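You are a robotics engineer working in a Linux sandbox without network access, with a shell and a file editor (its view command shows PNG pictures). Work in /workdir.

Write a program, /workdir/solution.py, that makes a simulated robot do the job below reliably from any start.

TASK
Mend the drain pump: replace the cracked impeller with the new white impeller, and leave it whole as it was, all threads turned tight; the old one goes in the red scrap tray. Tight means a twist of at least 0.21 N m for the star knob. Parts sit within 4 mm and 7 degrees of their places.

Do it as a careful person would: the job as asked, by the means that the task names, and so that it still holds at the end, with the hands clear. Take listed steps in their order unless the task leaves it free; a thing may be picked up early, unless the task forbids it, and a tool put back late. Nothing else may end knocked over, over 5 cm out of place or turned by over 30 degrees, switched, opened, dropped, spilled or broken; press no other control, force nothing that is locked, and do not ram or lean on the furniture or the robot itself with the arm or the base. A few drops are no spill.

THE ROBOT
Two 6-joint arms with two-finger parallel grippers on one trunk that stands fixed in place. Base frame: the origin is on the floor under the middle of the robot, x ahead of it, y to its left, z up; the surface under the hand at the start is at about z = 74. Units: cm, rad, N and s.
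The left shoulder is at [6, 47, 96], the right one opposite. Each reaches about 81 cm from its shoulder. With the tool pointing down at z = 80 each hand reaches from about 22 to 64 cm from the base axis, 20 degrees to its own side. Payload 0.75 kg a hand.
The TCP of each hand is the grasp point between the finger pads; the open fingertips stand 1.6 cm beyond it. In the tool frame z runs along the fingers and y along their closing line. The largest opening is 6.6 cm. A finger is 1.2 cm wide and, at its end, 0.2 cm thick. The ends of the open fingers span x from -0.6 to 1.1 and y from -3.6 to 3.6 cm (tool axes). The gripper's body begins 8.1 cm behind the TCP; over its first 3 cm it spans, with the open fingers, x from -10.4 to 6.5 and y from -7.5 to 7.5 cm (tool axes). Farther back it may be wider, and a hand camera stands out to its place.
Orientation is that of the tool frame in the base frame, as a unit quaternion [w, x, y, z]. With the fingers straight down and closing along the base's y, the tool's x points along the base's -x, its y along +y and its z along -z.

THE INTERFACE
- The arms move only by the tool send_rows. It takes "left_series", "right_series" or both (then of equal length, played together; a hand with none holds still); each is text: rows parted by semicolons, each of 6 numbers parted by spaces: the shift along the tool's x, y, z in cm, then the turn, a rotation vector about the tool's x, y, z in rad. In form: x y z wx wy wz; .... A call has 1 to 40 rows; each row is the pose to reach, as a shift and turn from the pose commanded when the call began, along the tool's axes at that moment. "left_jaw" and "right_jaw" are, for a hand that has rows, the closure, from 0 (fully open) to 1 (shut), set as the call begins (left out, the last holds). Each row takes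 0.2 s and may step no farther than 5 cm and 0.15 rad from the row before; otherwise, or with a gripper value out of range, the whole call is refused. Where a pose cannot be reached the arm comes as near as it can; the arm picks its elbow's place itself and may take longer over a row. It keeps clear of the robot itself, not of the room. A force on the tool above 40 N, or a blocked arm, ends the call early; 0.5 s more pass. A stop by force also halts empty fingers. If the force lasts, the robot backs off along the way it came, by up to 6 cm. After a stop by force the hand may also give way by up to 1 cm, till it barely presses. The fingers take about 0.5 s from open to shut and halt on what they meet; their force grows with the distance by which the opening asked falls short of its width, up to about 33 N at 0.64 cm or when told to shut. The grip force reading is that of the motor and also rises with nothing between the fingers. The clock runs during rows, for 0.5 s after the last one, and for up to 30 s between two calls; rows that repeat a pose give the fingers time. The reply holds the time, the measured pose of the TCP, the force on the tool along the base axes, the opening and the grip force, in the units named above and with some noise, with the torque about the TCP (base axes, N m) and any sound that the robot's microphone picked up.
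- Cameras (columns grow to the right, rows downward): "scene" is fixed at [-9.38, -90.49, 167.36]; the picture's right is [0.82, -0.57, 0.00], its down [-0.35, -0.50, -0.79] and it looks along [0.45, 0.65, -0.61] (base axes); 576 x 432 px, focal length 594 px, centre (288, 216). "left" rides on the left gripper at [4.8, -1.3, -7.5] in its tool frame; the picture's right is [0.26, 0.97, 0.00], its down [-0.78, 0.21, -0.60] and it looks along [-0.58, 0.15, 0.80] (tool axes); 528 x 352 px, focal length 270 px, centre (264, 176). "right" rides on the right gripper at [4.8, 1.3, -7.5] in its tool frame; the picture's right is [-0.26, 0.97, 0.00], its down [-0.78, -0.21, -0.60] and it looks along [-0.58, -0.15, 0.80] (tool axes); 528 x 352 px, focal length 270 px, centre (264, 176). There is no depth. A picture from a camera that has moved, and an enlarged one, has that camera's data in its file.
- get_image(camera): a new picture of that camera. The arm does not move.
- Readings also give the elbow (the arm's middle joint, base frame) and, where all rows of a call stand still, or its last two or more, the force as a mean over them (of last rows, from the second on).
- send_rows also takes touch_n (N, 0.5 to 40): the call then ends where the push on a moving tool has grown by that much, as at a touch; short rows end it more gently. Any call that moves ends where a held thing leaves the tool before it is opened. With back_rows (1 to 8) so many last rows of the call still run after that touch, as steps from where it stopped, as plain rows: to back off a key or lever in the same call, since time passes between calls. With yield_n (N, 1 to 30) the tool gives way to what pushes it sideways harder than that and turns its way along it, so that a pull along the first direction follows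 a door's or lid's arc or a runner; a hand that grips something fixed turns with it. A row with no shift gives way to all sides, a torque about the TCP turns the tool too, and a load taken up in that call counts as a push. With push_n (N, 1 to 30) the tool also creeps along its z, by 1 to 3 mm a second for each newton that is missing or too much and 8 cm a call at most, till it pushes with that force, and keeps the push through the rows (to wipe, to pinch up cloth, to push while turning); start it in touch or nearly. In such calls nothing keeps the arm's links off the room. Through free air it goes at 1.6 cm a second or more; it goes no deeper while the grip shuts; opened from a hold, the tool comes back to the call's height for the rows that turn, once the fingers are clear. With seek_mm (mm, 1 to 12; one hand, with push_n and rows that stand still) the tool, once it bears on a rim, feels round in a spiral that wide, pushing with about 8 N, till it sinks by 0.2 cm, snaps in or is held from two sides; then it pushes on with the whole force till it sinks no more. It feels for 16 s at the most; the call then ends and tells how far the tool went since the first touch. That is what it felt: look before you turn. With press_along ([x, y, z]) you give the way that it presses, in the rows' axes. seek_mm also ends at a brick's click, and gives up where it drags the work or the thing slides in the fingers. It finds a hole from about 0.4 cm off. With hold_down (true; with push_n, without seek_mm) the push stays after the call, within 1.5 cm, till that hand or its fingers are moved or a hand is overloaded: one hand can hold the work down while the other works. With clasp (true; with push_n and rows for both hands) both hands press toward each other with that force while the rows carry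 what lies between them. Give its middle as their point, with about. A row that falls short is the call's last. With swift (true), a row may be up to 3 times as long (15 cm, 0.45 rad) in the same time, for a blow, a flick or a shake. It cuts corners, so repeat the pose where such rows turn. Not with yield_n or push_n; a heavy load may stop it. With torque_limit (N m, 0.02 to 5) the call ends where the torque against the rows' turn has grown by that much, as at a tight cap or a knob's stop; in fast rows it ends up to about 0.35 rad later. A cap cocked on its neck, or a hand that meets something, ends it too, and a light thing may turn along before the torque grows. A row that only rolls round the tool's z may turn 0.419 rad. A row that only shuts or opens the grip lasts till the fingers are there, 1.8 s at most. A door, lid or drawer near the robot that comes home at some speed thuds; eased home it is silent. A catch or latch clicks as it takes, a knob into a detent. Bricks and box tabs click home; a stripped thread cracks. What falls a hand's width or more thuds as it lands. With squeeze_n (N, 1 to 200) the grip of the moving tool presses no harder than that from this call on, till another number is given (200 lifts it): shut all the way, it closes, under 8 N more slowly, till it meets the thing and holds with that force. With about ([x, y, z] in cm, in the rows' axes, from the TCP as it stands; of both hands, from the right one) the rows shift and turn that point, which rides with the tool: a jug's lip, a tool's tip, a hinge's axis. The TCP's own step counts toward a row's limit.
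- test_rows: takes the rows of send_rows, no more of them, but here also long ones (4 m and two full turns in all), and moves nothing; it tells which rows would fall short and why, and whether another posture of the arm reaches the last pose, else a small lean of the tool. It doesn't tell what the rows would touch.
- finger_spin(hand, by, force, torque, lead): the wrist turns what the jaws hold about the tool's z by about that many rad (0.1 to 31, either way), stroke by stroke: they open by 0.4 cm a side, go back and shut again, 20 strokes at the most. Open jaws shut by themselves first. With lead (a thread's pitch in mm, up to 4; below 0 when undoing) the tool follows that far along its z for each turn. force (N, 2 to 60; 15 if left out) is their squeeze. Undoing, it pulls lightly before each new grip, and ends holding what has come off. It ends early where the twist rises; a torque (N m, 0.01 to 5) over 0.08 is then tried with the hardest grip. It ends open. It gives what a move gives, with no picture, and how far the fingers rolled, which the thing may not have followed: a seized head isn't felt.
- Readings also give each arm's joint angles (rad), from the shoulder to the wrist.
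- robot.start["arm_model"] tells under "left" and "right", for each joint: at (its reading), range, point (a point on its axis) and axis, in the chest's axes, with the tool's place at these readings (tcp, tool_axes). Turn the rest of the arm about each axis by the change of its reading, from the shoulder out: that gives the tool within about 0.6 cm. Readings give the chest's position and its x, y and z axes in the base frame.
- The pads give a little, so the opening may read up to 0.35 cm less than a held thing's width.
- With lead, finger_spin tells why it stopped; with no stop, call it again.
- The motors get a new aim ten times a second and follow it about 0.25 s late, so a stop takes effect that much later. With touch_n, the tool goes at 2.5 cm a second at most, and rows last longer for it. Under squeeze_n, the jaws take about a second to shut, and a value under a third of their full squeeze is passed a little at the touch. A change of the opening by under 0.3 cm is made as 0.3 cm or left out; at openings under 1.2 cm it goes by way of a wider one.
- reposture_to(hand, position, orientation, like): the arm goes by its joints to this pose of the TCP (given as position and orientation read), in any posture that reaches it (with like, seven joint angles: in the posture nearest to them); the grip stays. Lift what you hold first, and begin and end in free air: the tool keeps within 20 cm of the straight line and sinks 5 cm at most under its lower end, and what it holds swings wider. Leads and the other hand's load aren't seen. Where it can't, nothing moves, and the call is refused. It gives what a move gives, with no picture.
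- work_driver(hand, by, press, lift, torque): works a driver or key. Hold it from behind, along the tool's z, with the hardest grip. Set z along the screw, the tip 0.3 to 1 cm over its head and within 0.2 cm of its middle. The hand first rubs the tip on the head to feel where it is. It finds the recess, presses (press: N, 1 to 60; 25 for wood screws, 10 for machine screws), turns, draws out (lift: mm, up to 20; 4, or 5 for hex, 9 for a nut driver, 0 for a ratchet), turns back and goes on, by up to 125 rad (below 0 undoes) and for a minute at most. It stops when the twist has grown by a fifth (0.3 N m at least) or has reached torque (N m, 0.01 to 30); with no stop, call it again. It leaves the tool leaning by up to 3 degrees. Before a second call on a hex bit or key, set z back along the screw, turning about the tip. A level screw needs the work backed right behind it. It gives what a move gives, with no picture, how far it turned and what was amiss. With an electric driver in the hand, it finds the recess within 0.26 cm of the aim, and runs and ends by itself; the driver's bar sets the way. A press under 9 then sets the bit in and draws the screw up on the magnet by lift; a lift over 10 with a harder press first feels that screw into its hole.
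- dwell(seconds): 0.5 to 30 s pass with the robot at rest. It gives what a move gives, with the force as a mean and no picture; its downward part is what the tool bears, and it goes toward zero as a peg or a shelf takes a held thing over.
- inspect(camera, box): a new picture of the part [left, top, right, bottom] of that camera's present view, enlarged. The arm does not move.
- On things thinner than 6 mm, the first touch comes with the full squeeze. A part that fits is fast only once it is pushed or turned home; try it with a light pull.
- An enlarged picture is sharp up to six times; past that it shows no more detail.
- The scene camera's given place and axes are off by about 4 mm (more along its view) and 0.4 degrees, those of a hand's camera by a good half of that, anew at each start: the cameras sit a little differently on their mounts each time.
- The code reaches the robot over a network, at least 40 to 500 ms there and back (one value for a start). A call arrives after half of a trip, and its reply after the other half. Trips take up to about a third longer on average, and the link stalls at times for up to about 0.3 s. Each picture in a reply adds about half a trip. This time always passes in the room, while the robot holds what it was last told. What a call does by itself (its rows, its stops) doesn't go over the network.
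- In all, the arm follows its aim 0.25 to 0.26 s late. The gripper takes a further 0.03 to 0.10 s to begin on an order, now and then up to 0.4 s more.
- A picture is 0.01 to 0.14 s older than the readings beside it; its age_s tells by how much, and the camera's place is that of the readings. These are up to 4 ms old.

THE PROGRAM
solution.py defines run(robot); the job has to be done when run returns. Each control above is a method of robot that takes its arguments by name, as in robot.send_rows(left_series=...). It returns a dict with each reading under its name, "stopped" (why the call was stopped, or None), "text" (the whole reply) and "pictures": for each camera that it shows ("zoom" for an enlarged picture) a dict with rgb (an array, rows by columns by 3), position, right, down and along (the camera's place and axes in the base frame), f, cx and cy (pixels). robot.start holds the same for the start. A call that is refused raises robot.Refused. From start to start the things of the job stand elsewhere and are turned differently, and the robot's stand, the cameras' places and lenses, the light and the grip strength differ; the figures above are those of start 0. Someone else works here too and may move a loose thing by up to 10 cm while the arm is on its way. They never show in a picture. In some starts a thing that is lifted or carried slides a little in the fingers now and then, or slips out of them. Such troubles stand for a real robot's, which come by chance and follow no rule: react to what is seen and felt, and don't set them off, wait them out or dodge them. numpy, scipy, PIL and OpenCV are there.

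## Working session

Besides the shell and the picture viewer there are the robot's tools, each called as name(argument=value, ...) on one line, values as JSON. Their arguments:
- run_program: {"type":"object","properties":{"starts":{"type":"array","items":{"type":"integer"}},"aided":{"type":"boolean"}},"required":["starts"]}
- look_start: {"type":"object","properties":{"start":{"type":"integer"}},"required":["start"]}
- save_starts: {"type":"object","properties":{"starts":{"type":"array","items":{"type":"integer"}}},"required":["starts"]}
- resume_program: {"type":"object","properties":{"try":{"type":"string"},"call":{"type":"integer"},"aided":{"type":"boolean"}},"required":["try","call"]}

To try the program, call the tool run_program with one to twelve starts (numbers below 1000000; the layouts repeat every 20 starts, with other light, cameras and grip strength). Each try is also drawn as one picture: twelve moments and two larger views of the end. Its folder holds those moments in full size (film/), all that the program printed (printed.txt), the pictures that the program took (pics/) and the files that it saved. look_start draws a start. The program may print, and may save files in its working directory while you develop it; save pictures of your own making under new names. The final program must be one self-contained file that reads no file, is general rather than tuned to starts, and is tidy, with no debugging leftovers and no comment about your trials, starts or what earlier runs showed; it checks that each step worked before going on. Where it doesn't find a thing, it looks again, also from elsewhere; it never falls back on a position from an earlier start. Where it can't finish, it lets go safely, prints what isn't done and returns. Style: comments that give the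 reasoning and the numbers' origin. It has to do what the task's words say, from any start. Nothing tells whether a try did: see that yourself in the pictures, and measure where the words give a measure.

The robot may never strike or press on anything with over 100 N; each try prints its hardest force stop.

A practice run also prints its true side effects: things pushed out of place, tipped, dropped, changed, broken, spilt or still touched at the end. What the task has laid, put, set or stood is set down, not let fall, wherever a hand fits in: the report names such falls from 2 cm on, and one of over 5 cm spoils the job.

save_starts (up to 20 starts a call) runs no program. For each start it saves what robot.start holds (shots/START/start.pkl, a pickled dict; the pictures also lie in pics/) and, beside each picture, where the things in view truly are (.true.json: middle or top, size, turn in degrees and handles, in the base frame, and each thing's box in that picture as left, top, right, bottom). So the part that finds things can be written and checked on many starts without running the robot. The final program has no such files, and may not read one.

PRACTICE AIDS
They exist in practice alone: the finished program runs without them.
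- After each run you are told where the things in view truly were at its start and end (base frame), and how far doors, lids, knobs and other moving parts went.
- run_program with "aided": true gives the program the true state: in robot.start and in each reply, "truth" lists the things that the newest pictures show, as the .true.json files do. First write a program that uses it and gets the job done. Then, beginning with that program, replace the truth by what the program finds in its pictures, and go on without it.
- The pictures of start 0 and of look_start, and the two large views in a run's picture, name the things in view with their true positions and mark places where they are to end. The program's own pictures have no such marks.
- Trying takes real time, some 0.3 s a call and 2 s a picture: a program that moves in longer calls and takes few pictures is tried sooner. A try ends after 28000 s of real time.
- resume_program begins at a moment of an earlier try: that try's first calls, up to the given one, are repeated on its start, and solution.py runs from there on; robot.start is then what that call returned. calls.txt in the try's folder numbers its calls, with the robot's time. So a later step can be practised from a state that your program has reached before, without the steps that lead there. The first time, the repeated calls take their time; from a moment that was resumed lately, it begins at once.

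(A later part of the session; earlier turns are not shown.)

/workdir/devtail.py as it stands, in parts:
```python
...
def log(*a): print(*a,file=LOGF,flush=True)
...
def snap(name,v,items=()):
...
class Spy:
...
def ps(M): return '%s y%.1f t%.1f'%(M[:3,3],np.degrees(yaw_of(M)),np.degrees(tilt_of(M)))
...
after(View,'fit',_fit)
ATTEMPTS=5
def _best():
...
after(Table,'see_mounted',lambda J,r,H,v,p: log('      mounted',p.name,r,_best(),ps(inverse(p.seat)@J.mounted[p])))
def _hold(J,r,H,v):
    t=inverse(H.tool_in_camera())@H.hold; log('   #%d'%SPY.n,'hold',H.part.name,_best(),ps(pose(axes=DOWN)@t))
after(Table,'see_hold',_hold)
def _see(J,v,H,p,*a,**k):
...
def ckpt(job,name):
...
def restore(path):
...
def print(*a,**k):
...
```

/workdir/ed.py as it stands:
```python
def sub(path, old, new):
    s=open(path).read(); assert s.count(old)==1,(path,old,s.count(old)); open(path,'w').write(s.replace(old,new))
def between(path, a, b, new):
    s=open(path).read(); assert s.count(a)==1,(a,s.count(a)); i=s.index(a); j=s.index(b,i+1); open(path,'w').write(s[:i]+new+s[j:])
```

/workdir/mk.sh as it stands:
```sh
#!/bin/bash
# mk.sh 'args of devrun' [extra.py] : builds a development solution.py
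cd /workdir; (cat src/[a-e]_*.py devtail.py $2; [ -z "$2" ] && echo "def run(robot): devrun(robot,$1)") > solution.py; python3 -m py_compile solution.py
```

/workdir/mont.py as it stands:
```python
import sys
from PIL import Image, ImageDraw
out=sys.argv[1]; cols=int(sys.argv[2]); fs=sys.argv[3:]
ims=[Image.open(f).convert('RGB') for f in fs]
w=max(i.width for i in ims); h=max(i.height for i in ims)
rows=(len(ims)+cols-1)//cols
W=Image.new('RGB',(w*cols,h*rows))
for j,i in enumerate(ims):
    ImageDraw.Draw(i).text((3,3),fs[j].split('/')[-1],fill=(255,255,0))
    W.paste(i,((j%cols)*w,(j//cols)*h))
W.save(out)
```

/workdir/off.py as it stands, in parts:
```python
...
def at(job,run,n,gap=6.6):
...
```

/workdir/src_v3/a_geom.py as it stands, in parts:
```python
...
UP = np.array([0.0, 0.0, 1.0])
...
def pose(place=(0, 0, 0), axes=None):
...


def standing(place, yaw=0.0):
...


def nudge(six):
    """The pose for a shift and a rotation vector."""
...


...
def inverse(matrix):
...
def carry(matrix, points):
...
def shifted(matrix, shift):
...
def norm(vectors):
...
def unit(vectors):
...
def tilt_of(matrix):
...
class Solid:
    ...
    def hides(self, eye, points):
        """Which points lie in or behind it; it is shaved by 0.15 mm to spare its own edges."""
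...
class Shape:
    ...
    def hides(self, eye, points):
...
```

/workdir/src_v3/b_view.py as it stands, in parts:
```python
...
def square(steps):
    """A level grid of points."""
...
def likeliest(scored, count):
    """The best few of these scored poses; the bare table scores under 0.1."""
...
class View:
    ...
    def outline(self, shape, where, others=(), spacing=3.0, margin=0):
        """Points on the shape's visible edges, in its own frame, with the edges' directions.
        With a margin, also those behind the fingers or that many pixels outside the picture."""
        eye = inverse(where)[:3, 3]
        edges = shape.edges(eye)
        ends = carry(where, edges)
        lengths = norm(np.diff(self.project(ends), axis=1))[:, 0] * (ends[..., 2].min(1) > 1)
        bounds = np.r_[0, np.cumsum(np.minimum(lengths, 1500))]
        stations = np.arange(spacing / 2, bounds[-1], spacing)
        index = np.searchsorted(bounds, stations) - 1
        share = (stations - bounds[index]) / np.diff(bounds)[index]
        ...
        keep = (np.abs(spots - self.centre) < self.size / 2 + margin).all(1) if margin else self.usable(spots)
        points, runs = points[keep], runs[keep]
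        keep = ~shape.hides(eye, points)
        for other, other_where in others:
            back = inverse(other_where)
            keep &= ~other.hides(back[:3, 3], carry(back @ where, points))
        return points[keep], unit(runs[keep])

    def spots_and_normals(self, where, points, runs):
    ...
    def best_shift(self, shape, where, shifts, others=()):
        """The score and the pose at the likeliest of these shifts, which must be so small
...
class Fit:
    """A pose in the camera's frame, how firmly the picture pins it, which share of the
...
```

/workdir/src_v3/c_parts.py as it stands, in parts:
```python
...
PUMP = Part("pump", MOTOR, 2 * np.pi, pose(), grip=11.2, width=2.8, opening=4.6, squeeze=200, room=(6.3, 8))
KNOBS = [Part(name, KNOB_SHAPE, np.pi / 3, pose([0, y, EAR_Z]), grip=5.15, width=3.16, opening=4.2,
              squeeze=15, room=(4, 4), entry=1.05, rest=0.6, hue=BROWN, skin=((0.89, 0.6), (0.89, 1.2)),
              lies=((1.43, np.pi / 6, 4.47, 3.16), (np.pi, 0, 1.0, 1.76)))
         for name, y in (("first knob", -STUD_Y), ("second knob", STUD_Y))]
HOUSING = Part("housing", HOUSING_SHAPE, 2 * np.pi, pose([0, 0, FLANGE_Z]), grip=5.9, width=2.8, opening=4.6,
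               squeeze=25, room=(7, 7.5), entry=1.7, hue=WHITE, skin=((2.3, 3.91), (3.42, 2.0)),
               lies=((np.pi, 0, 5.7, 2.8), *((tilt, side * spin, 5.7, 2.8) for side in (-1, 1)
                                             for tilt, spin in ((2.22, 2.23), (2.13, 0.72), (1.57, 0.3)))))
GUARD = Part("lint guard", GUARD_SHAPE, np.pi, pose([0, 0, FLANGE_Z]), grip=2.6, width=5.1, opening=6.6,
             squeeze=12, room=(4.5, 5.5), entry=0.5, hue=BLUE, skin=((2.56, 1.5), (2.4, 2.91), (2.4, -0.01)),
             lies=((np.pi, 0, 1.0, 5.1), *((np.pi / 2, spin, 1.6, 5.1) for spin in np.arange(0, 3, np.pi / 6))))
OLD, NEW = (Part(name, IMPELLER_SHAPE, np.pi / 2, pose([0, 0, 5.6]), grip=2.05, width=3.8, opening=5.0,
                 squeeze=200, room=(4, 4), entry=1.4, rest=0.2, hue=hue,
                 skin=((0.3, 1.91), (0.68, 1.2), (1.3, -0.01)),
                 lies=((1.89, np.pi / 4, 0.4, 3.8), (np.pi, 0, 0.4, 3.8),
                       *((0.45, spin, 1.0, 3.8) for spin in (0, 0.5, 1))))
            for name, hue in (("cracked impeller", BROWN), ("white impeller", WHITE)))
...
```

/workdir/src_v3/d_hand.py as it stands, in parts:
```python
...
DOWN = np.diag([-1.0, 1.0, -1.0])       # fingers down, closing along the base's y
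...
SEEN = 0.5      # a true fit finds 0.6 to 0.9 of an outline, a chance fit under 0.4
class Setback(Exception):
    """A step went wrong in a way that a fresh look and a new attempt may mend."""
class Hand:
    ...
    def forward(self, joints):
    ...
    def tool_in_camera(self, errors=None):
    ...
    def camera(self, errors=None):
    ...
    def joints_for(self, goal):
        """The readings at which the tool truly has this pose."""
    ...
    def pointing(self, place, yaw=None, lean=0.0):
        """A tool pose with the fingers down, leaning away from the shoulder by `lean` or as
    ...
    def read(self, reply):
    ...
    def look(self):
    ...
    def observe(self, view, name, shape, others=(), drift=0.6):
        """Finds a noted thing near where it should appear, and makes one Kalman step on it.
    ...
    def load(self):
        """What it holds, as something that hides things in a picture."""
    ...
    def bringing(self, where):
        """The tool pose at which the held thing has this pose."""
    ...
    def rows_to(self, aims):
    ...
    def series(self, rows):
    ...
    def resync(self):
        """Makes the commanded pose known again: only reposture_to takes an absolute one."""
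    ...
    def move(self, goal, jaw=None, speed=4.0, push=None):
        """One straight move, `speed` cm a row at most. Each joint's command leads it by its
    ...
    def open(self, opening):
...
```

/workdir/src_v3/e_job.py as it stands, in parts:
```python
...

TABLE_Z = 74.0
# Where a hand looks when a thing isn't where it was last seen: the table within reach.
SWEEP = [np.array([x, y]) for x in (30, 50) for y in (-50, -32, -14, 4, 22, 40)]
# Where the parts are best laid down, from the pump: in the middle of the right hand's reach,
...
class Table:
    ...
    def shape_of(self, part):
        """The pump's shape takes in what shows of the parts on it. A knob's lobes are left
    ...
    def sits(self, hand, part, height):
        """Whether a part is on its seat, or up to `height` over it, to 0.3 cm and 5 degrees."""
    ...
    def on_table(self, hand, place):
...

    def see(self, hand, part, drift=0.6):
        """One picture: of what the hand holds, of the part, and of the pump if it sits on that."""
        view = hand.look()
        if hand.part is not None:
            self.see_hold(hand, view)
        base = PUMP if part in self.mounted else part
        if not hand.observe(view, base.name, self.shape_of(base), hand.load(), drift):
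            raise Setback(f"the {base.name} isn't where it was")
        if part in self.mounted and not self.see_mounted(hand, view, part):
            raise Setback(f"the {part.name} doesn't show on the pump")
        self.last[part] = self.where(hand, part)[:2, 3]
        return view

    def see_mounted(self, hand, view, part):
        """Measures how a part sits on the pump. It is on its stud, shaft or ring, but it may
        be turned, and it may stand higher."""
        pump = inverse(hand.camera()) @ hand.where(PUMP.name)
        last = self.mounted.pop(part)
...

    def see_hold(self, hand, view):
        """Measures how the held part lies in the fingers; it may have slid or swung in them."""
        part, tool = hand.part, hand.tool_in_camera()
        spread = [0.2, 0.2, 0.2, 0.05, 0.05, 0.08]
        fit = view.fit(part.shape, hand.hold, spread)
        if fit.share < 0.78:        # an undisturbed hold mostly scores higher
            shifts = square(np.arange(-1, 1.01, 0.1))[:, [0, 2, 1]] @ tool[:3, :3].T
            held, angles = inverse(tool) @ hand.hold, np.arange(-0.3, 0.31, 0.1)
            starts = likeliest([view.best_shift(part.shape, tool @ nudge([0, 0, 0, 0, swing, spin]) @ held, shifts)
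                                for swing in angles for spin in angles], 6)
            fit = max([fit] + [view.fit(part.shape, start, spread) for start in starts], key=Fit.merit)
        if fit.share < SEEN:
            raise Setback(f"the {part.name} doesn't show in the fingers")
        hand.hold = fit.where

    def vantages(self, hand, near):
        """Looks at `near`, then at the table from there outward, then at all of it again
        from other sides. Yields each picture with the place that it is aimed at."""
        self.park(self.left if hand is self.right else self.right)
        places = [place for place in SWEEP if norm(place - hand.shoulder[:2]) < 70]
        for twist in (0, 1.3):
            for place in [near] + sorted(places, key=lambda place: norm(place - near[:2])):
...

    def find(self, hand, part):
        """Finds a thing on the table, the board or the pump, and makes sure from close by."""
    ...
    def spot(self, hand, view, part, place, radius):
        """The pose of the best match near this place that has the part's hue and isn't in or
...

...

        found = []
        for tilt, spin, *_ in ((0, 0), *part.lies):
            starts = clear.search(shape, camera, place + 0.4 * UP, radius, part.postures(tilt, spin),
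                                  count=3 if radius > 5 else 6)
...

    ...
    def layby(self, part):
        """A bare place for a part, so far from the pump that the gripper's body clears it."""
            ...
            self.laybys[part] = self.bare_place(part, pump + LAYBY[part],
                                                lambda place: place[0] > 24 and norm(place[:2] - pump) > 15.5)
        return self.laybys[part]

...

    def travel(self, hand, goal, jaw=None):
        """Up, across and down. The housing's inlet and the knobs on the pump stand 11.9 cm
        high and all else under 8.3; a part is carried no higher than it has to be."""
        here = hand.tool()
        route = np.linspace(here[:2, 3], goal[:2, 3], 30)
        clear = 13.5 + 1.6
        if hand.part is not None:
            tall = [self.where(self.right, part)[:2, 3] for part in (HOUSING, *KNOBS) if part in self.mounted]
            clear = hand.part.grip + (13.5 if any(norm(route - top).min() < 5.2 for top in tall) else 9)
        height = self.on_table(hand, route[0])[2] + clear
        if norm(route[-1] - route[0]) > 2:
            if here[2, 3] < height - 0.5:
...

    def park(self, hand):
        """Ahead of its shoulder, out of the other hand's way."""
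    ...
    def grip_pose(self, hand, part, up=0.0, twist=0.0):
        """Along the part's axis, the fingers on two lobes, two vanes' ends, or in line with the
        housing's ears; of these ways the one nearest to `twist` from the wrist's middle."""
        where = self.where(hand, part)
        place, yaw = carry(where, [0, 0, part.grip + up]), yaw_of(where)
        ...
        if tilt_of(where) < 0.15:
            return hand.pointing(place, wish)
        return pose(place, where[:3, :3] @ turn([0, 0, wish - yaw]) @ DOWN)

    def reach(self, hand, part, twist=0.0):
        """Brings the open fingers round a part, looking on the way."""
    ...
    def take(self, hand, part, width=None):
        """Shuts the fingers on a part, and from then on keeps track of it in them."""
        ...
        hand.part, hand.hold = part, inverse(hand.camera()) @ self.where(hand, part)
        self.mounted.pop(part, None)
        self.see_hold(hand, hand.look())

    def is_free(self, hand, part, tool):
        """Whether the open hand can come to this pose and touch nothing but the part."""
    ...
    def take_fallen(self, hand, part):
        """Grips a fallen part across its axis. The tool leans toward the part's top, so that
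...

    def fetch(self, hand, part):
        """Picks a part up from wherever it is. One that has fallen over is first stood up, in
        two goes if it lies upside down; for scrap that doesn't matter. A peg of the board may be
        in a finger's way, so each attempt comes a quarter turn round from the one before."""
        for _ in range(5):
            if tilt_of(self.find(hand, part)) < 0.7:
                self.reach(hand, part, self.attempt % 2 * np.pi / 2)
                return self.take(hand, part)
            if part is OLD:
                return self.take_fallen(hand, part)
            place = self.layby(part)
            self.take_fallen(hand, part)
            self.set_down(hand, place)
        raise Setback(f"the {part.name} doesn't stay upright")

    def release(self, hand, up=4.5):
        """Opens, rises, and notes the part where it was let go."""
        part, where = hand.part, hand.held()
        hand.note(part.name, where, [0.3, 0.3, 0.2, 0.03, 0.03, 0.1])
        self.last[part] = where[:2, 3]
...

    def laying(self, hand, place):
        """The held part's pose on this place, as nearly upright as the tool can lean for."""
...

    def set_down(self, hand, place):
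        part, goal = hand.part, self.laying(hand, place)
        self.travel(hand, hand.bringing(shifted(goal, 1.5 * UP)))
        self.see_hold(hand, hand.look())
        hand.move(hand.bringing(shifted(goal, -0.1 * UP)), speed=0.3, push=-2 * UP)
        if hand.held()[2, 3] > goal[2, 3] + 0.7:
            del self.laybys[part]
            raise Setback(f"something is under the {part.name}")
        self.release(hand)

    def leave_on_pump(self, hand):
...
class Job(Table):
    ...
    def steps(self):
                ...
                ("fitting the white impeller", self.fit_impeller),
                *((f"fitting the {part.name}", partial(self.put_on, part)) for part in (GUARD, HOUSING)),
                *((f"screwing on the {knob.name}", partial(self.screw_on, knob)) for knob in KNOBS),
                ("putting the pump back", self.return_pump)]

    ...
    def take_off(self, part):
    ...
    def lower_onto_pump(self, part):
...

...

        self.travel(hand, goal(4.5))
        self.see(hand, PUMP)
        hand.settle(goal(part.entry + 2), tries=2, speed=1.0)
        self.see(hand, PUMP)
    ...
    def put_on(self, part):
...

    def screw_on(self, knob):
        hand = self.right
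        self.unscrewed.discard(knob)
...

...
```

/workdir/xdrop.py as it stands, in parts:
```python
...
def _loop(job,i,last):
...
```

View /workdir/m0.png

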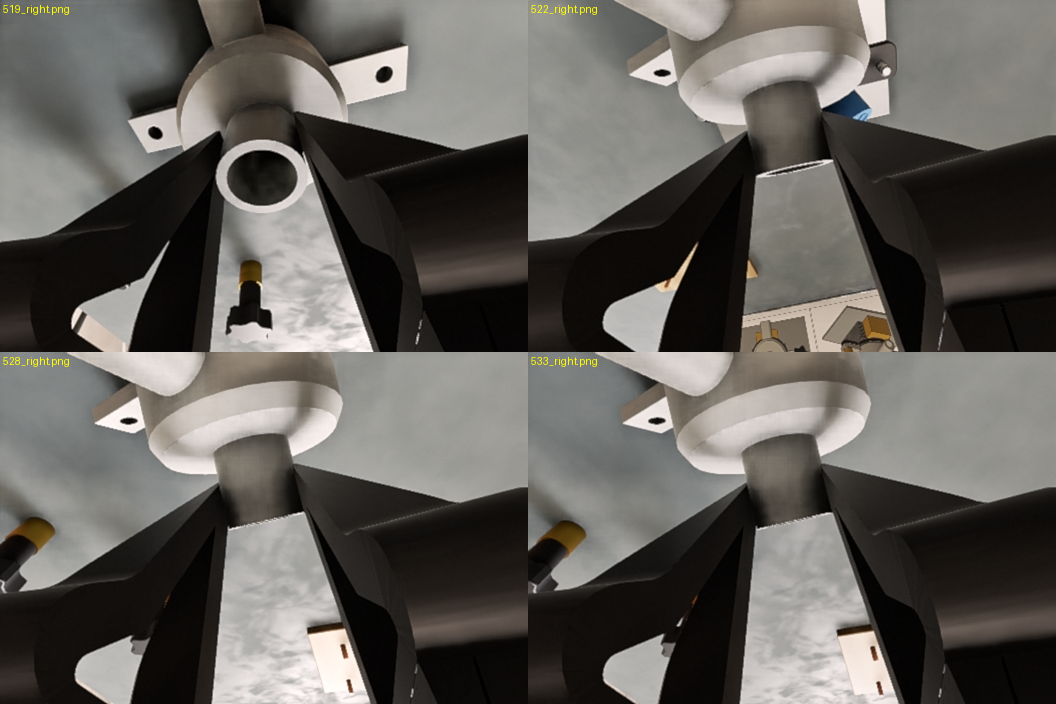

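```bash
cd /workdir && cat > xprobe.py <<'E'
def run(robot):
    robot=Spy(robot); job=Job(robot); H=job.right; H.resync(); job.park(H)
    for z in (77,80,87):
      for y in (-30,-41,-47,-56):
        out=[]
        for lean in (0,0.2,0.45):
            lo,hi=14.,28.
            for _ in range(4):
                x=(lo+hi)/2
                g=H.pointing([x,y,z],0)@nudge([0,0,0,0,lean,0])
                j=H.joints_for(g); aims=[H.forward(b) for b in np.linspace(H.joints,j,6)]
                t=robot._r.test_rows(**H.series(H.rows_to(aims)))['text']
                if 'fall short' in t: lo=x; why=t[-70:]
                else: hi=x
            out.append('%.1f'%hi)
        print(z,y,out,why.replace('\n',' '))
E
./mk.sh x xprobe.py; cat xdrop.py
```

```text
def droprun(robot,ck,step,part,place,height,heading,lean,last=None,twist=0):
    """fetches the part, lets it fall at place with a lean, then runs the step"""
    robot=Spy(robot); job=restore('/workdir/runs/%s/ck_%s.pkl'%(ck,step)); H=job.right
    job.attempt=int(twist); job.fetch(H,part); job.attempt=0
    tool=leaning(np.r_[place,74+height],heading,lean)
    job.travel(H,tool); job.last[part]=H.held()[:2,3]; H.open(6.6); robot.dwell(seconds=2)
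    job.attempt=1; ckpt(job,'%d_0'%step); _loop(job,step,last or step)
def _loop(job,i,last):
    steps=job.steps()
    while i<len(steps) and i<=last and job.attempt<ATTEMPTS:
        name,step=steps[i]
        log('=== STEP',i,name,'attempt',job.attempt,'cpu %.0f'%time.process_time())
        try:
            if job.attempt: job.recover(); log('--- recovered',[p.name for p in job.mounted]); tr('')
            step()
        except (Setback,SPY.Refused) as e:
            print('Setback in',name,':',e); log('     at',' > '.join('%s:%d'%(f.name,f.lineno) for f in traceback.extract_tb(e.__traceback__) if f.name not in('g','devrun')))
            job.attempt+=1; ckpt(job,'%d_%d'%(i,job.attempt)); tr('')
        except Exception as e:
            print('XXXX',traceback.format_exc()); tr(''); return
        else:
            job.attempt=0; i+=1; tr('motor','knob','housing','guard','impeller'); ckpt(job,i)
    if job.attempt: print('GIVING UP'); job.let_go()
    else: print('done up to',i,'cpu %.0f'%time.process_time())
after(Table,'find',lambda J,r,H,p: tr(p.name.split()[-1]))
def topple(robot,ck,step,part,place,height,h0,l0,h1,l1,last=None,roll=0):
    robot=Spy(robot); job=restore('/workdir/runs/%s/ck_%s.pkl'%(ck,step)); H=job.right
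    where=job.find(H,part)
    hs=yaw_of(where)+np.arange(0,6.2,np.pi/2 if part in(OLD,NEW) else np.pi/6); hs=sorted(hs,key=lambda h:abs(wrap(h-h0)))
    tool=next(t for t in (leaning(carry(where,(part.grip-1.3)*UP),h,l) for l in (l0,l0*0.8,l0*0.5) for h in hs) if job.is_free(H,part,t)); grip=inverse(where)@tool; log('topple grip',tool[:3,2])
    job.travel(H,backed(tool,7),part.opening)
    for back in (3,0):
        job.see(H,part); H.settle(backed(H.where(part.name)@grip,back),speed=1.0,tries=3)
    job.take(H,part)
    job.travel(H,leaning(np.r_[place,74+height],h1,l1)@standing([0,0,0],roll)); log('dropping at',ps(H.held())); job.last[part]=H.held()[:2,3]; H.open(6.6); robot.dwell(seconds=2)
    H.move(shifted(H.tool(),12*UP))
```

run_program(starts=[3], aided=true)

```text
start 3: the program ran to its end; ended at 16 s after 146 calls; force stops 0; side effects: none; picture: runs/049_start3/film.png
truly, at the start (base frame, cm): pump motor middle [49.0, -9.0, 77.5], turned -90.0 degrees; lint guard middle [49.0, -9.0, 80.7], turned -90.0 degrees; pump housing middle [47.6, -9.0, 82.6], turned -90.0 degrees; white impeller middle [50.7, -35.8, 75.8], turned -169.0 degrees; star knob middle [49.0, -3.3, 82.5], turned -90.0 degrees; star knob middle [49.0, -14.7, 82.5], turned -90.0 degrees; scrap top [53.0, 16.0, 74.4], turned -90.0 degrees; spares board middle [53.0, -34.0, 75.1], turned -90.0 degrees; red scrap tray middle [53.0, 16.0, 75.2], turned -90.0 degrees; drain pump leaflet middle [77.5, -15.3, 87.3], turned -84.0 degrees
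truly, at the end (base frame, cm): pump motor middle [49.0, -9.0, 77.5], turned -90.0 degrees; lint guard middle [49.0, -9.0, 80.7], turned -90.0 degrees; pump housing middle [47.6, -9.0, 82.6], turned -90.0 degrees; white impeller middle [50.7, -35.8, 75.8], turned -169.0 degrees; star knob middle [49.0, -3.3, 82.5], turned -90.0 degrees; star knob middle [49.0, -14.7, 82.5], turned -90.0 degrees; scrap top [53.0, 16.0, 74.4], turned -90.0 degrees; spares board middle [53.0, -34.0, 75.1], turned -90.0 degrees; red scrap tray middle [53.0, 16.0, 75.2], turned -90.0 degrees
#2 77 -30 ['21.0', '20.1', '19.2'] .1 cm and 0.017 rad; no clear posture reaches the last pose from here)
#2 77 -41 ['21.9', '20.1', '19.2'] .0 cm and 0.017 rad; no clear posture reaches the last pose from here)
#2 77 -47 ['23.6', '21.9', '19.2'] .0 cm and 0.017 rad; no clear posture reaches the last pose from here)
#2 77 -56 ['21.9', '20.1', '19.2'] .9 cm and 0.017 rad; no clear posture reaches the last pose from here)
#2 80 -30 ['20.1', '19.2', '19.2'] .3 cm and 0.035 rad; no clear posture reaches the last pose from here)
#2 80 -41 ['21.0', '19.2', '19.2'] .3 cm and 0.035 rad; no clear posture reaches the last pose from here)
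#2 80 -47 ['22.8', '21.0', '19.2'] .3 cm and 0.017 rad; no clear posture reaches the last pose from here)
#2 80 -56 ['21.0', '19.2', '19.2'] .3 cm and 0.017 rad; no clear posture reaches the last pose from here)
#2 87 -30 ['14.9', '14.9', '14.9'] .3 cm and 0.017 rad; no clear posture reaches the last pose from here)
#2 87 -41 ['18.4', '18.4', '19.2']  with the tool turned by [-0.244, 0.0, 0.122] rad about the base axes)
#2 87 -47 ['18.4', '18.4', '19.2'] es with the tool turned by [0.0, -0.262, 0.0] rad about the base axes)
#2 87 -56 ['18.4', '18.4', '18.4'] ith the tool turned by [0.332, 0.367, -0.157] rad about the base axes)
```

```bash
cd /workdir && cat >> xdrop.py <<'E'
    job.attempt=1; ckpt(job,'%d_0'%step); _loop(job,step,last or step)
E
python3 - <<'E'
exec(open('ed.py').read())
J='src/e_job.py'
between(J,'    def see(self, hand, part, drift=0.6):','    def see_mounted(','''    def see(self, hand, part, drift=0.6):
        """One picture: of what the hand holds, of the part, and of the pump if it sits on that."""
        view = hand.look()
        if hand.part is not None and not self.see_hold(hand, view):
            raise Setback(f"the {hand.part.name} doesn't show in the fingers")
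        base = PUMP if part in self.mounted else part
        if not hand.observe(view, base.name, self.shape_of(base), hand.load(), drift):
            raise Setback(f"the {base.name} isn't where it was")
        shows = part not in self.mounted or self.see_mounted(hand, view, part)
        self.last[part] = self.where(hand, part)[:2, 3]
        if not shows:
            if part is GUARD:       # nothing holds it there, so it has to be looked for
                del self.mounted[part]
            raise Setback(f"the {part.name} doesn't show on the pump")
        return view

''')
between(J,'    def see_hold(self, hand, view):','    def vantages(','''    def see_hold(self, hand, view):
        """Measures how the held part lies in the fingers, and tells whether it shows there.
        Its axis runs midway between them, but it may have slid or swung."""
        part, tool = hand.part, hand.tool_in_camera()
        spread = [0.2, 0.2, 0.2, 0.05, 0.05, 0.08]
        fit = view.fit(part.shape, hand.hold, spread)
        held = inverse(tool) @ hand.hold
        held[1, 3] -= held[1, 3] - held[1, 2] * (held[:3, 2] @ held[:3, 3])
        # An undisturbed hold mostly scores over 0.78. The second search is for a hard knock.
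        for enough, slide, swings in ((0.78, 1.0, np.arange(-3, 4) / 10), (0.6, 1.6, np.arange(-16, 17) / 10)):
            if fit.share < enough:
                shifts = square(np.arange(-slide, slide + 0.01, 0.1))[:, [0, 2, 1]] @ tool[:3, :3].T
                starts = likeliest([view.best_shift(part.shape, tool @ nudge([0, 0, 0, 0, swing, 0]) @ held
                                                    @ standing([0, 0, 0], spin), shifts)
                                    for swing in swings for spin in np.arange(-3, 4) / 10], 6)
                fit = max([fit] + [view.fit(part.shape, start, spread) for start in starts], key=Fit.merit)
        if fit.share >= SEEN:
            hand.hold = fit.where
        return fit.share >= SEEN

''')
sub(J,'lambda place: place[0] > 24 and norm(place[:2] - pump) > 15.5)','lambda place: place[0] > NEAR_X + 1.5 and norm(place[:2] - pump) > 15.5)')
sub(J,'''TABLE_Z = 74.0
''','''TABLE_Z = 74.0
NEAR_X = 24.5       # nearer the robot than this, an upright gripper meets the trunk
''')
between(J,'    def travel(self','        height = self.on_table(hand, route[0])','''    def travel(self, hand, goal, jaw=None):
        """Up, across and down. The housing's inlet and the knobs on the pump stand 11.9 cm
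        high and all else under 8.3. On the way the arm may sag by 1 cm and a part may slide by
        as much, hence 2.5 cm to spare; any higher would only lengthen a fall."""
        here = hand.tool()
        route = np.linspace(here[:2, 3], goal[:2, 3], 30)
        clear = 11.9 + 2.5 + 1.6
        if hand.part is not None:
            tall = [self.where(self.right, part)[:2, 3] for part in (HOUSING, *KNOBS) if part in self.mounted]
            clear = hand.part.grip + 2.5 + (11.9 if any(norm(route - top).min() < 5.2 for top in tall) else 8.3)
''')
sub(J,'''        housing's ears; of these ways the one nearest to `twist` from the wrist's middle."""''','''        housing's ears; of these ways the one nearest to `twist` from the wrist's middle.
        Close to the trunk the gripper leans away from it."""''')
sub(J,'''            return hand.pointing(place, wish)
''','''            return hand.pointing(place, wish) @ nudge([0, 0, 0, 0, np.clip((NEAR_X - place[0]) / 10, 0, 0.42), 0])
''')
sub(J,'''        self.mounted.pop(part, None)
        self.see_hold(hand, hand.look())
''','''        self.mounted.pop(part, None)
        if not self.see_hold(hand, hand.look()):
            raise Setback(f"the {part.name} doesn't show in the fingers")
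''')
between(J,'    def fetch(self, hand, part):','    def release(self','''    def fetch(self, hand, part):
        """Picks a part up from wherever it is. One that has fallen over or lies close to the trunk
        is first stood on a bare place, in two goes if it is upside down; scrap needs none of that.
        A peg of the board may be in a finger's way, so each attempt takes the next pair of vanes."""
        for _ in range(5):
            where = self.find(hand, part)
            upright = tilt_of(where) < 0.7
            place = None if part is OLD or upright and where[0, 3] > NEAR_X else self.layby(part)
            if upright:
                self.reach(hand, part, self.attempt % 2 * np.pi / 2 * (part is NEW))
                self.take(hand, part)
            else:
                self.take_fallen(hand, part)
            if place is None:
                return
            self.set_down(hand, place)
        raise Setback(f"the {part.name} doesn't stay upright")

''')
between(J,'    def set_down(self, hand, place):','        hand.move(hand.bringing(shifted(goal, -0.1','''    def set_down(self, hand, place):
        """A part that doesn't show in the fingers goes down the way it was last seen there."""
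        part = hand.part
        for _ in range(3):
            goal = self.laying(hand, place)
            self.travel(hand, hand.bringing(shifted(goal, 1.5 * UP)))
            self.see_hold(hand, hand.look())
            if tilt_of(inverse(goal) @ hand.held()) < 0.3:
                break
''')
sub(J,'''        self.travel(hand, goal(4.5))
        self.see(hand, PUMP)
''','''        self.travel(hand, goal(5.5))
        self.see(hand, PUMP)
        if tilt_of(hand.held()) > 0.35:
            raise Setback(f"the {part.name} has swung in the fingers")
''')
sub(J,'''                *((f"fitting the {part.name}", partial(self.put_on, part)) for part in (GUARD, HOUSING)),
''','''                ("fitting the lint guard", partial(self.put_on, GUARD)),
                ("fitting the housing", self.fit_housing),
''')
sub(J,'''    def screw_on(self, knob):
''','''    def fit_housing(self):
        """A setback with the housing may have upset the guard, or left the housing lying on it."""
        if self.attempt and HOUSING not in self.mounted:
            if GUARD in self.mounted:
                self.see(self.right, GUARD)
            if GUARD not in self.mounted or not self.sits(self.right, GUARD, 0):
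                self.take_off(HOUSING)
                self.put_on(GUARD)
        self.put_on(HOUSING)

    def screw_on(self, knob):
''')
sub('devtail.py','''def _hold(J,r,H,v):
    t=inverse(H.tool_in_camera())@H.hold; log('   #%d'%SPY.n,'hold',H.part.name,_best(),ps(pose(axes=DOWN)@t))''','''def _hold(J,r,H,v):
    t=inverse(H.tool_in_camera())@H.hold; log('   #%d'%SPY.n,'hold',H.part.name,r,_best(),ps(pose(axes=DOWN)@t))
    if not r: snap('failhold',v,H.load())''')
E
cat > t6.py <<'E'
exec(open('off.py').read())
for run,ck,calls,gap in (('048_start17','7_2',(375,384,389,394),3.67),('048_start3','9_3',(465,468,474,479),2.69)):
    for n in calls:
        job=restore(f'runs/{run}/ck_{ck}.pkl'); H,v=at(job,run,n,gap); t=time.time()
        r=job.see_hold(H,v); f=v.fit(H.part.shape,H.hold,[0.2]*3+[0.05]*3)
        print(run,n,r,'%.2f/%d'%(f.share,f.count),ps(pose(axes=DOWN)@inverse(H.tool_in_camera())@H.hold),'%.1fs'%(time.time()-t))
E
export OMP_NUM_THREADS=1 OPENBLAS_NUM_THREADS=1; python3 t6.py
```

```text
048_start17 375 True 0.75/324 [ 0.13  0.01 -2.16] y-90.0 t1.1 0.3s
048_start17 384 True 0.81/322 [ 0.12  0.02 -2.11] y-90.0 t0.7 0.3s
048_start17 389 True 0.79/326 [ 0.11  0.02 -2.11] y-90.0 t0.6 0.3s
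048_start17 394 True 0.79/322 [ 0.12  0.02 -2.11] y-90.0 t0.7 0.3s
048_start3 465 True 0.86/588 [ 0.07 -0.02 -5.99] y0.0 t0.2 0.1s
048_start3 468 True 0.83/500 [-4.43 -0.07 -5.02] y18.4 t51.4 2.2s
048_start3 474 True 0.78/502 [-4.63 -0.1  -4.77] y18.2 t54.6 2.1s
048_start3 479 True 0.78/501 [-4.63 -0.11 -4.77] y18.1 t54.6 2.1s
```

```bash
cd /workdir && python3 - <<'E'
exec(open('ed.py').read())
sub('src/e_job.py','held[1, 3] -= held[1, 3] - held[1, 2] * (held[:3, 2] @ held[:3, 3])','held[1, 3] = held[1, 2] * (held[:3, 2] @ held[:3, 3])')
E
./mk.sh "'048_start3','9_3',9"
```

```text
(no output)
```

resume_program(try="048_start3", call=468, aided=true)

```text
start 3: the program ran to its end; ended at 1318 s after 69 calls; force stops 0; side effects: none; picture: runs/050_start3/film.png
truly, at the start (base frame, cm): pump motor middle [49.0, -9.0, 77.5], turned -90.0 degrees; lint guard middle [49.0, -9.0, 80.7], turned -90.0 degrees; pump housing middle [47.6, -9.0, 82.6], turned -90.0 degrees; white impeller middle [50.7, -35.8, 75.8], turned -169.0 degrees; star knob middle [49.0, -3.3, 82.5], turned -90.0 degrees; star knob middle [49.0, -14.7, 82.5], turned -90.0 degrees; scrap top [53.0, 16.0, 74.4], turned -90.0 degrees; spares board middle [53.0, -34.0, 75.1], turned -90.0 degrees; red scrap tray middle [53.0, 16.0, 75.2], turned -90.0 degrees; drain pump leaflet middle [77.5, -15.3, 87.3], turned -84.0 degrees
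truly, at the end (base frame, cm): pump motor middle [34.1, -15.2, 77.5], turned -91.0 degrees; lint guard middle [35.5, -14.0, 82.2], turned 160.0 degrees; pump housing middle [27.7, -40.5, 77.3], turned -138.0 degrees; white impeller middle [34.1, -15.2, 80.6], turned -91.0 degrees; star knob middle [30.3, -56.8, 76.5], turned 24.0 degrees; star knob middle [38.4, -51.1, 76.5], turned 24.0 degrees; cracked impeller middle [54.8, 15.8, 75.4], turned -33.0 degrees; scrap top [53.1, 15.9, 74.4], turned -90.0 degrees; spares board middle [53.0, -34.0, 75.1], turned -90.0 degrees; red scrap tray middle [53.1, 15.9, 75.2], turned -90.0 degrees
#488 Setback in fitting the housing : the lint guard doesn't show on the pump
#531 Setback in fitting the housing : the lint guard isn't where it was
#531 GIVING UP
```

```bash
cd /workdir && cut -c1-250 runs/050_start3/log.txt | head -90; ls runs/050_start3/*.jpg
```

```text
=== STEP 9 fitting the housing attempt 3 cpu 1
   #475 hold housing True 0.83/500 [-4.57 -0.07 -4.83] y18.2 t53.5
   !!#476 test_rows {} right hand would fall short: row 21 (row 21: the arm would meet the robot's body; short by 0.9 cm and 0.0 rad; no clear posture reaches the last pose from here; it does with the tool turned by [-0.122, 0.07, -0.209] rad about t
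   !!#477 test_rows {} every row is in reach
   !!#478 test_rows {} every row is in reach
   #480 hold housing True 0.87/397 [-5.16 -0.04 -3.89] y20.9 t64.8
   #481 r push [-0. -0. -2.] goal [ 28.28 -40.35  80.23] t 1087.0 [ 28.33 -40.18  80.45] gap 2.61 F [-1.2  1.1 11.2] M [-0.04, 0.15, 0.01] q6 2.986
   #487 r obs pump True 0.60/830 [ 34.27 -15.03  74.  ] y-0.6 t0.0
--- recovered ['white impeller', 'lint guard']
   #488 r obs pump True 0.60/828 [ 34.28 -15.03  74.  ] y-0.6 t0.0
      mounted lint guard False 0.30/339 [-0.07 -0.09  0.03] y0.3 t0.4
   FAIL see the lint guard doesn't show on the pump share 0.23 315
>>>> Setback in fitting the housing : the lint guard doesn't show on the pump
     at fit_housing:1597 > see:957
CKPT 9_4 488
      truth motor [34.1, -15.2, 77.5] y-91.0 t0 | guard [35.5, -14.0, 82.2] y160.0 t61 | housing [27.7, -40.5, 77.3] y-138.0 t0 | impeller [34.1, -15.2, 80.6] y-91.0 t0 | knob [30.3, -56.8, 76.5] y24.0 t0 | knob [38.4, -51.1, 76.5] y24.0 t0 | impelle
=== STEP 9 fitting the housing attempt 4 cpu 3
   #494 r obs pump True 0.70/768 [ 34.28 -15.03  74.  ] y-0.6 t0.0
--- recovered ['white impeller']
   #496 spot housing [ 28.87 -41.43  74.  ] [(0.82, 336), (0.82, 337), (0.82, 337), (0.75, 327), (0.75, 329), (0.59, 333)] [ 28.71 -41.45  74.23] y-47.8 t0.7
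   #498 spot housing [ 28.14 -40.81  73.79] [(0.84, 442), (0.78, 432), (0.61, 424), (0.59, 437), (0.57, 447), (0.58, 433)] [ 28.78 -41.37  74.23] y-47.8 t0.2
   #498 r obs housing True 0.83/445 [ 28.78 -41.37  74.23] y-48.1 t0.2
      truth housing [27.7, -40.5, 77.3] y-138.0 t0
   #500 spot lint guard [ 34.2  -15.12  74.  ] [(0.89, 251), (0.9, 237), (0.88, 245), (0.89, 219), (0.86, 235), (0.89, 215)] [ 39.91 -12.07  73.32] y30.3 t50.2
   #503 spot lint guard [ 40.89 -11.41  70.96] [(0.4, 285), (0.55, 125), (0.34, 249), (0.29, 284), (0.36, 157), (0.26, 279)] None
   #506 spot lint guard [ 30. -14.  74.] [(0.88, 232), (0.88, 232), (0.9, 219), (0.88, 228), (0.88, 229), (0.85, 233)] [ 38.69 -12.3   76.68] y-77.6 t94.4
   #508 spot lint guard [ 37.54 -11.26  73.51] [(0.41, 123), (0.39, 127), (0.58, 52), (0.64, 42), (0.55, 56), (0.59, 49)] None
   #510 spot lint guard [ 50. -14.  74.] [(0.98, 218), (0.98, 217), (0.99, 216), (0.99, 215), (0.87, 244), (0.84, 261)] None
   #512 spot lint guard [ 30. -32.  74.] [(0.85, 227), (0.75, 261), (0.83, 210), (0.95, 152), (0.74, 244), (0.95, 149)] None
   #514 spot lint guard [30.  4. 74.] [(0.95, 191), (0.87, 224), (0.91, 204), (0.87, 223), (0.89, 199), (0.87, 204)] None
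   #516 spot lint guard [ 50. -32.  74.] [(0.97, 227), (0.96, 203), (0.83, 264), (0.83, 264), (0.83, 252), (0.83, 252)] None
   #518 spot lint guard [50.  4. 74.] [(0.79, 222), (0.84, 191), (0.56, 215), (0.53, 225), (0.52, 231), (0.54, 209)] None
   #520 spot lint guard [ 30. -50.  74.] [(0.95, 228), (0.94, 208), (0.71, 252), (0.84, 165), (0.7, 235), (0.77, 189)] None
   #522 spot lint guard [ 50. -50.  74.] [(0.88, 232), (0.87, 229), (0.89, 206), (0.88, 209), (0.88, 203), (0.83, 229)] None
   #524 spot lint guard [ 34.2  -15.12  74.  ] [(0.95, 227), (0.91, 245), (0.91, 245), (0.92, 229), (0.92, 224), (0.92, 224)] None
   #524 spot lint guard [ 34.27 -15.03  79.9 ] [(0.9, 277), (0.89, 267), (0.88, 265), (0.88, 250), (0.88, 246), (0.87, 238)] [ 34.79 -15.03  83.1 ] y-1.7 t102.9
   #526 spot lint guard [ 35.96 -15.98  79.56] [(0.8, 297), (0.8, 224), (0.63, 296), (0.62, 263), (0.57, 303), (0.51, 333)] [ 34.97 -15.03  82.12] y-77.3 t83.6
   #526 r obs lint guard True 0.82/302 [ 34.9  -15.13  82.3 ] y-76.9 t83.5
      truth guard [35.5, -14.0, 82.2] y160.0 t61
   !!#527 test_rows {} every row is in reach
   !!#528 test_rows {} every row is in reach
   #531 r obs lint guard False 0.36/394 [ 34.9  -15.13  82.3 ] y-76.9 t83.5
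   FAIL see the lint guard isn't where it was share 0.34 444
>>>> Setback in fitting the housing : the lint guard isn't where it was
     at fit_housing:1600 > put_on:1583 > fetch:1215 > take_fallen:1199 > see:951
CKPT 9_5 531
      truth motor [34.1, -15.2, 77.5] y-91.0 t0 | guard [35.5, -14.0, 82.2] y160.0 t61 | housing [27.7, -40.5, 77.3] y-138.0 t0 | impeller [34.1, -15.2, 80.6] y-91.0 t0 | knob [30.3, -56.8, 76.5] y24.0 t0 | knob [38.4, -51.1, 76.5] y24.0 t0 | scrap N
>>>> GIVING UP
runs/050_start3/d0487_pump.jpg
runs/050_start3/d0488_fail.jpg
runs/050_start3/d0494_pump.jpg
runs/050_start3/d0496_spothousing.jpg
runs/050_start3/d0498_spothousing.jpg
runs/050_start3/d0500_spotlintguard.jpg
runs/050_start3/d0503_spotlintguard.jpg
runs/050_start3/d0506_spotlintguard.jpg
runs/050_start3/d0508_spotlintguard.jpg
runs/050_start3/d0510_spotlintguard.jpg
runs/050_start3/d0512_spotlintguard.jpg
runs/050_start3/d0514_spotlintguard.jpg
runs/050_start3/d0516_spotlintguard.jpg
runs/050_start3/d0518_spotlintguard.jpg
runs/050_start3/d0520_spotlintguard.jpg
runs/050_start3/d0522_spotlintguard.jpg
runs/050_start3/d0524_spotlintguard.jpg
runs/050_start3/d0526_spotlintguard.jpg
runs/050_start3/d0531_fail.jpg
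```

```bash
cd /workdir/runs/050_start3 && python3 ../../mont.py ../../m0.png 2 d0488_fail.jpg d0500_spotlintguard.jpg d0526_spotlintguard.jpg d0531_fail.jpg
```

```text
(no output)
```

View /workdir/m0.png

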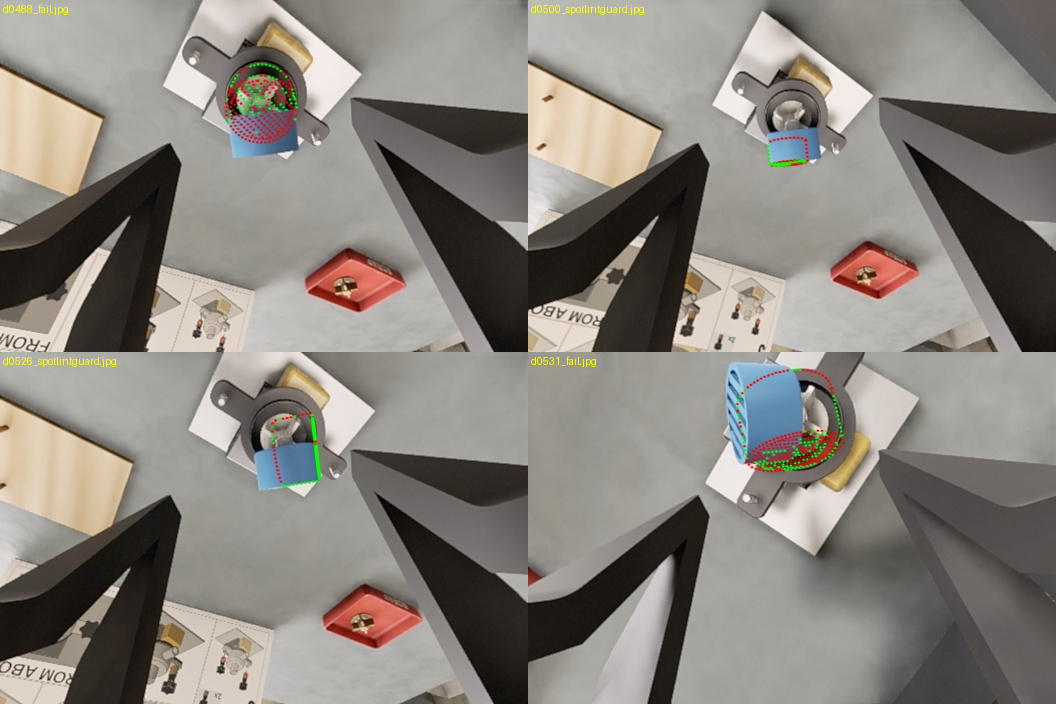

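```bash
cd /workdir && python3 - <<'E'
exec(open('ed.py').read())
sub('src/b_view.py','''        points, runs = points[keep], runs[keep]
        keep = ~shape.hides(eye, points)
''','''        points, runs, spots = points[keep], runs[keep], spots[keep]
        keep = ~shape.hides(eye, points)
''')
sub('src/b_view.py','''        return points[keep], unit(runs[keep])
''','''        # Edges that run together in the picture, as the guard's bars do edge-on, count only once.
        cells = spots[keep] // (0.7 * spacing) @ [1, 9999]
        keep = np.flatnonzero(keep)[np.sort(np.unique(cells, return_index=True)[1])]
        return points[keep], unit(runs[keep])
''')
sub('src/e_job.py','''        found = []
        for tilt, spin, *_ in ((0, 0), *part.lies):
''','''        found, ways = [], [(0, 0), *part.lies]
        if radius <= 5 and part is not PUMP:    # a small place is also searched for a part propped up
            ways += [(tilt, spin) for tilt in (0.5, 1) for spin in np.arange(0, part.period - 0.01, np.pi / 6)]
        for tilt, spin, *_ in ways:
''')
E
cat > t6.py <<'E'
exec(open('off.py').read())
run='050_start3'
for n,place,rad in ((500,[34.2,-15.12,74],14),(500,[34.27,-15.03,79.9],5),(506,[30,-14,74],14),(524,[34.27,-15.03,79.9],5),(526,[35.96,-15.98,79.56],4),(531,[35.5,-14,79.3],4)):
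    job=restore(f'runs/{run}/ck_9_4.pkl'); H,v=at(job,run,n); t=time.time()
    w=job.spot(H,v,GUARD,np.array(place),rad)
    f=None if w is None else v.fit(GUARD.shape,inverse(H.camera())@w,[0.2]*3+[0.05]*3)
    print(n,rad,ps(w),f and '%.2f/%d'%(f.share,f.count),None if w is None else carry(w,[0,0,1.45]),'%.1fs'%(time.time()-t))
E
export OMP_NUM_THREADS=1 OPENBLAS_NUM_THREADS=1; python3 t6.py
```

```text
500 14 None None None 10.9s
500 5 [ 34.53 -14.82  81.85] y100.5 t60.3 0.90/58 [ 35.48 -13.99  82.57] 13.8s
506 14 None None None 10.5s
524 5 [ 34.72 -14.9   81.61] y159.2 t61.4 0.71/113 [ 35.65 -14.03  82.3 ] 13.6s
526 4 [ 34.62 -14.74  81.48] y156.8 t62.1 0.91/79 [ 35.59 -13.9   82.16] 5.3s
531 4 [ 34.78 -14.8   81.46] y101.1 t60.6 0.72/245 [ 35.72 -13.96  82.17] 9.2s
```

```bash
cd /workdir && sed -i 's/^ATTEMPTS=5/ATTEMPTS=8/' devtail.py && ./mk.sh "'050_start3','9_4',9" && tail -2 runs/050_start3/calls.txt
```

```text
536 1311.0 s send_rows
537 1317.5 s send_rows
```

resume_program(try="050_start3", call=488, aided=true)

```text
start 3: the program ran to its end; ended at 1370 s after 133 calls; force stops 0; side effects: none; picture: runs/051_start3/film.png
truly, at the start (base frame, cm): pump motor middle [49.0, -9.0, 77.5], turned -90.0 degrees; lint guard middle [49.0, -9.0, 80.7], turned -90.0 degrees; pump housing middle [47.6, -9.0, 82.6], turned -90.0 degrees; white impeller middle [50.7, -35.8, 75.8], turned -169.0 degrees; star knob middle [49.0, -3.3, 82.5], turned -90.0 degrees; star knob middle [49.0, -14.7, 82.5], turned -90.0 degrees; scrap top [53.0, 16.0, 74.4], turned -90.0 degrees; spares board middle [53.0, -34.0, 75.1], turned -90.0 degrees; red scrap tray middle [53.0, 16.0, 75.2], turned -90.0 degrees; drain pump leaflet middle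 [77.5, -15.3, 87.3], turned -84.0 degrees
truly, at the end (base frame, cm): pump motor middle [34.6, -14.3, 77.5], turned -90.0 degrees; lint guard middle [34.6, -14.3, 80.7], turned 90.0 degrees; pump housing middle [33.1, -14.4, 82.6], turned -90.0 degrees; white impeller middle [34.6, -14.3, 80.6], turned -90.0 degrees; cracked impeller middle [54.8, 15.8, 75.4], turned -33.0 degrees; scrap top [53.1, 15.9, 74.4], turned -90.0 degrees; spares board middle [53.0, -34.0, 75.1], turned -90.0 degrees; red scrap tray middle [53.1, 15.9, 75.2], turned -90.0 degrees; drain pump leaflet middle [77.5, -15.3, 87.3], turned -84.0 degrees
#584 Setback in fitting the housing : the housing slipped out of the fingers
#621 done up to 10 cpu 44
```

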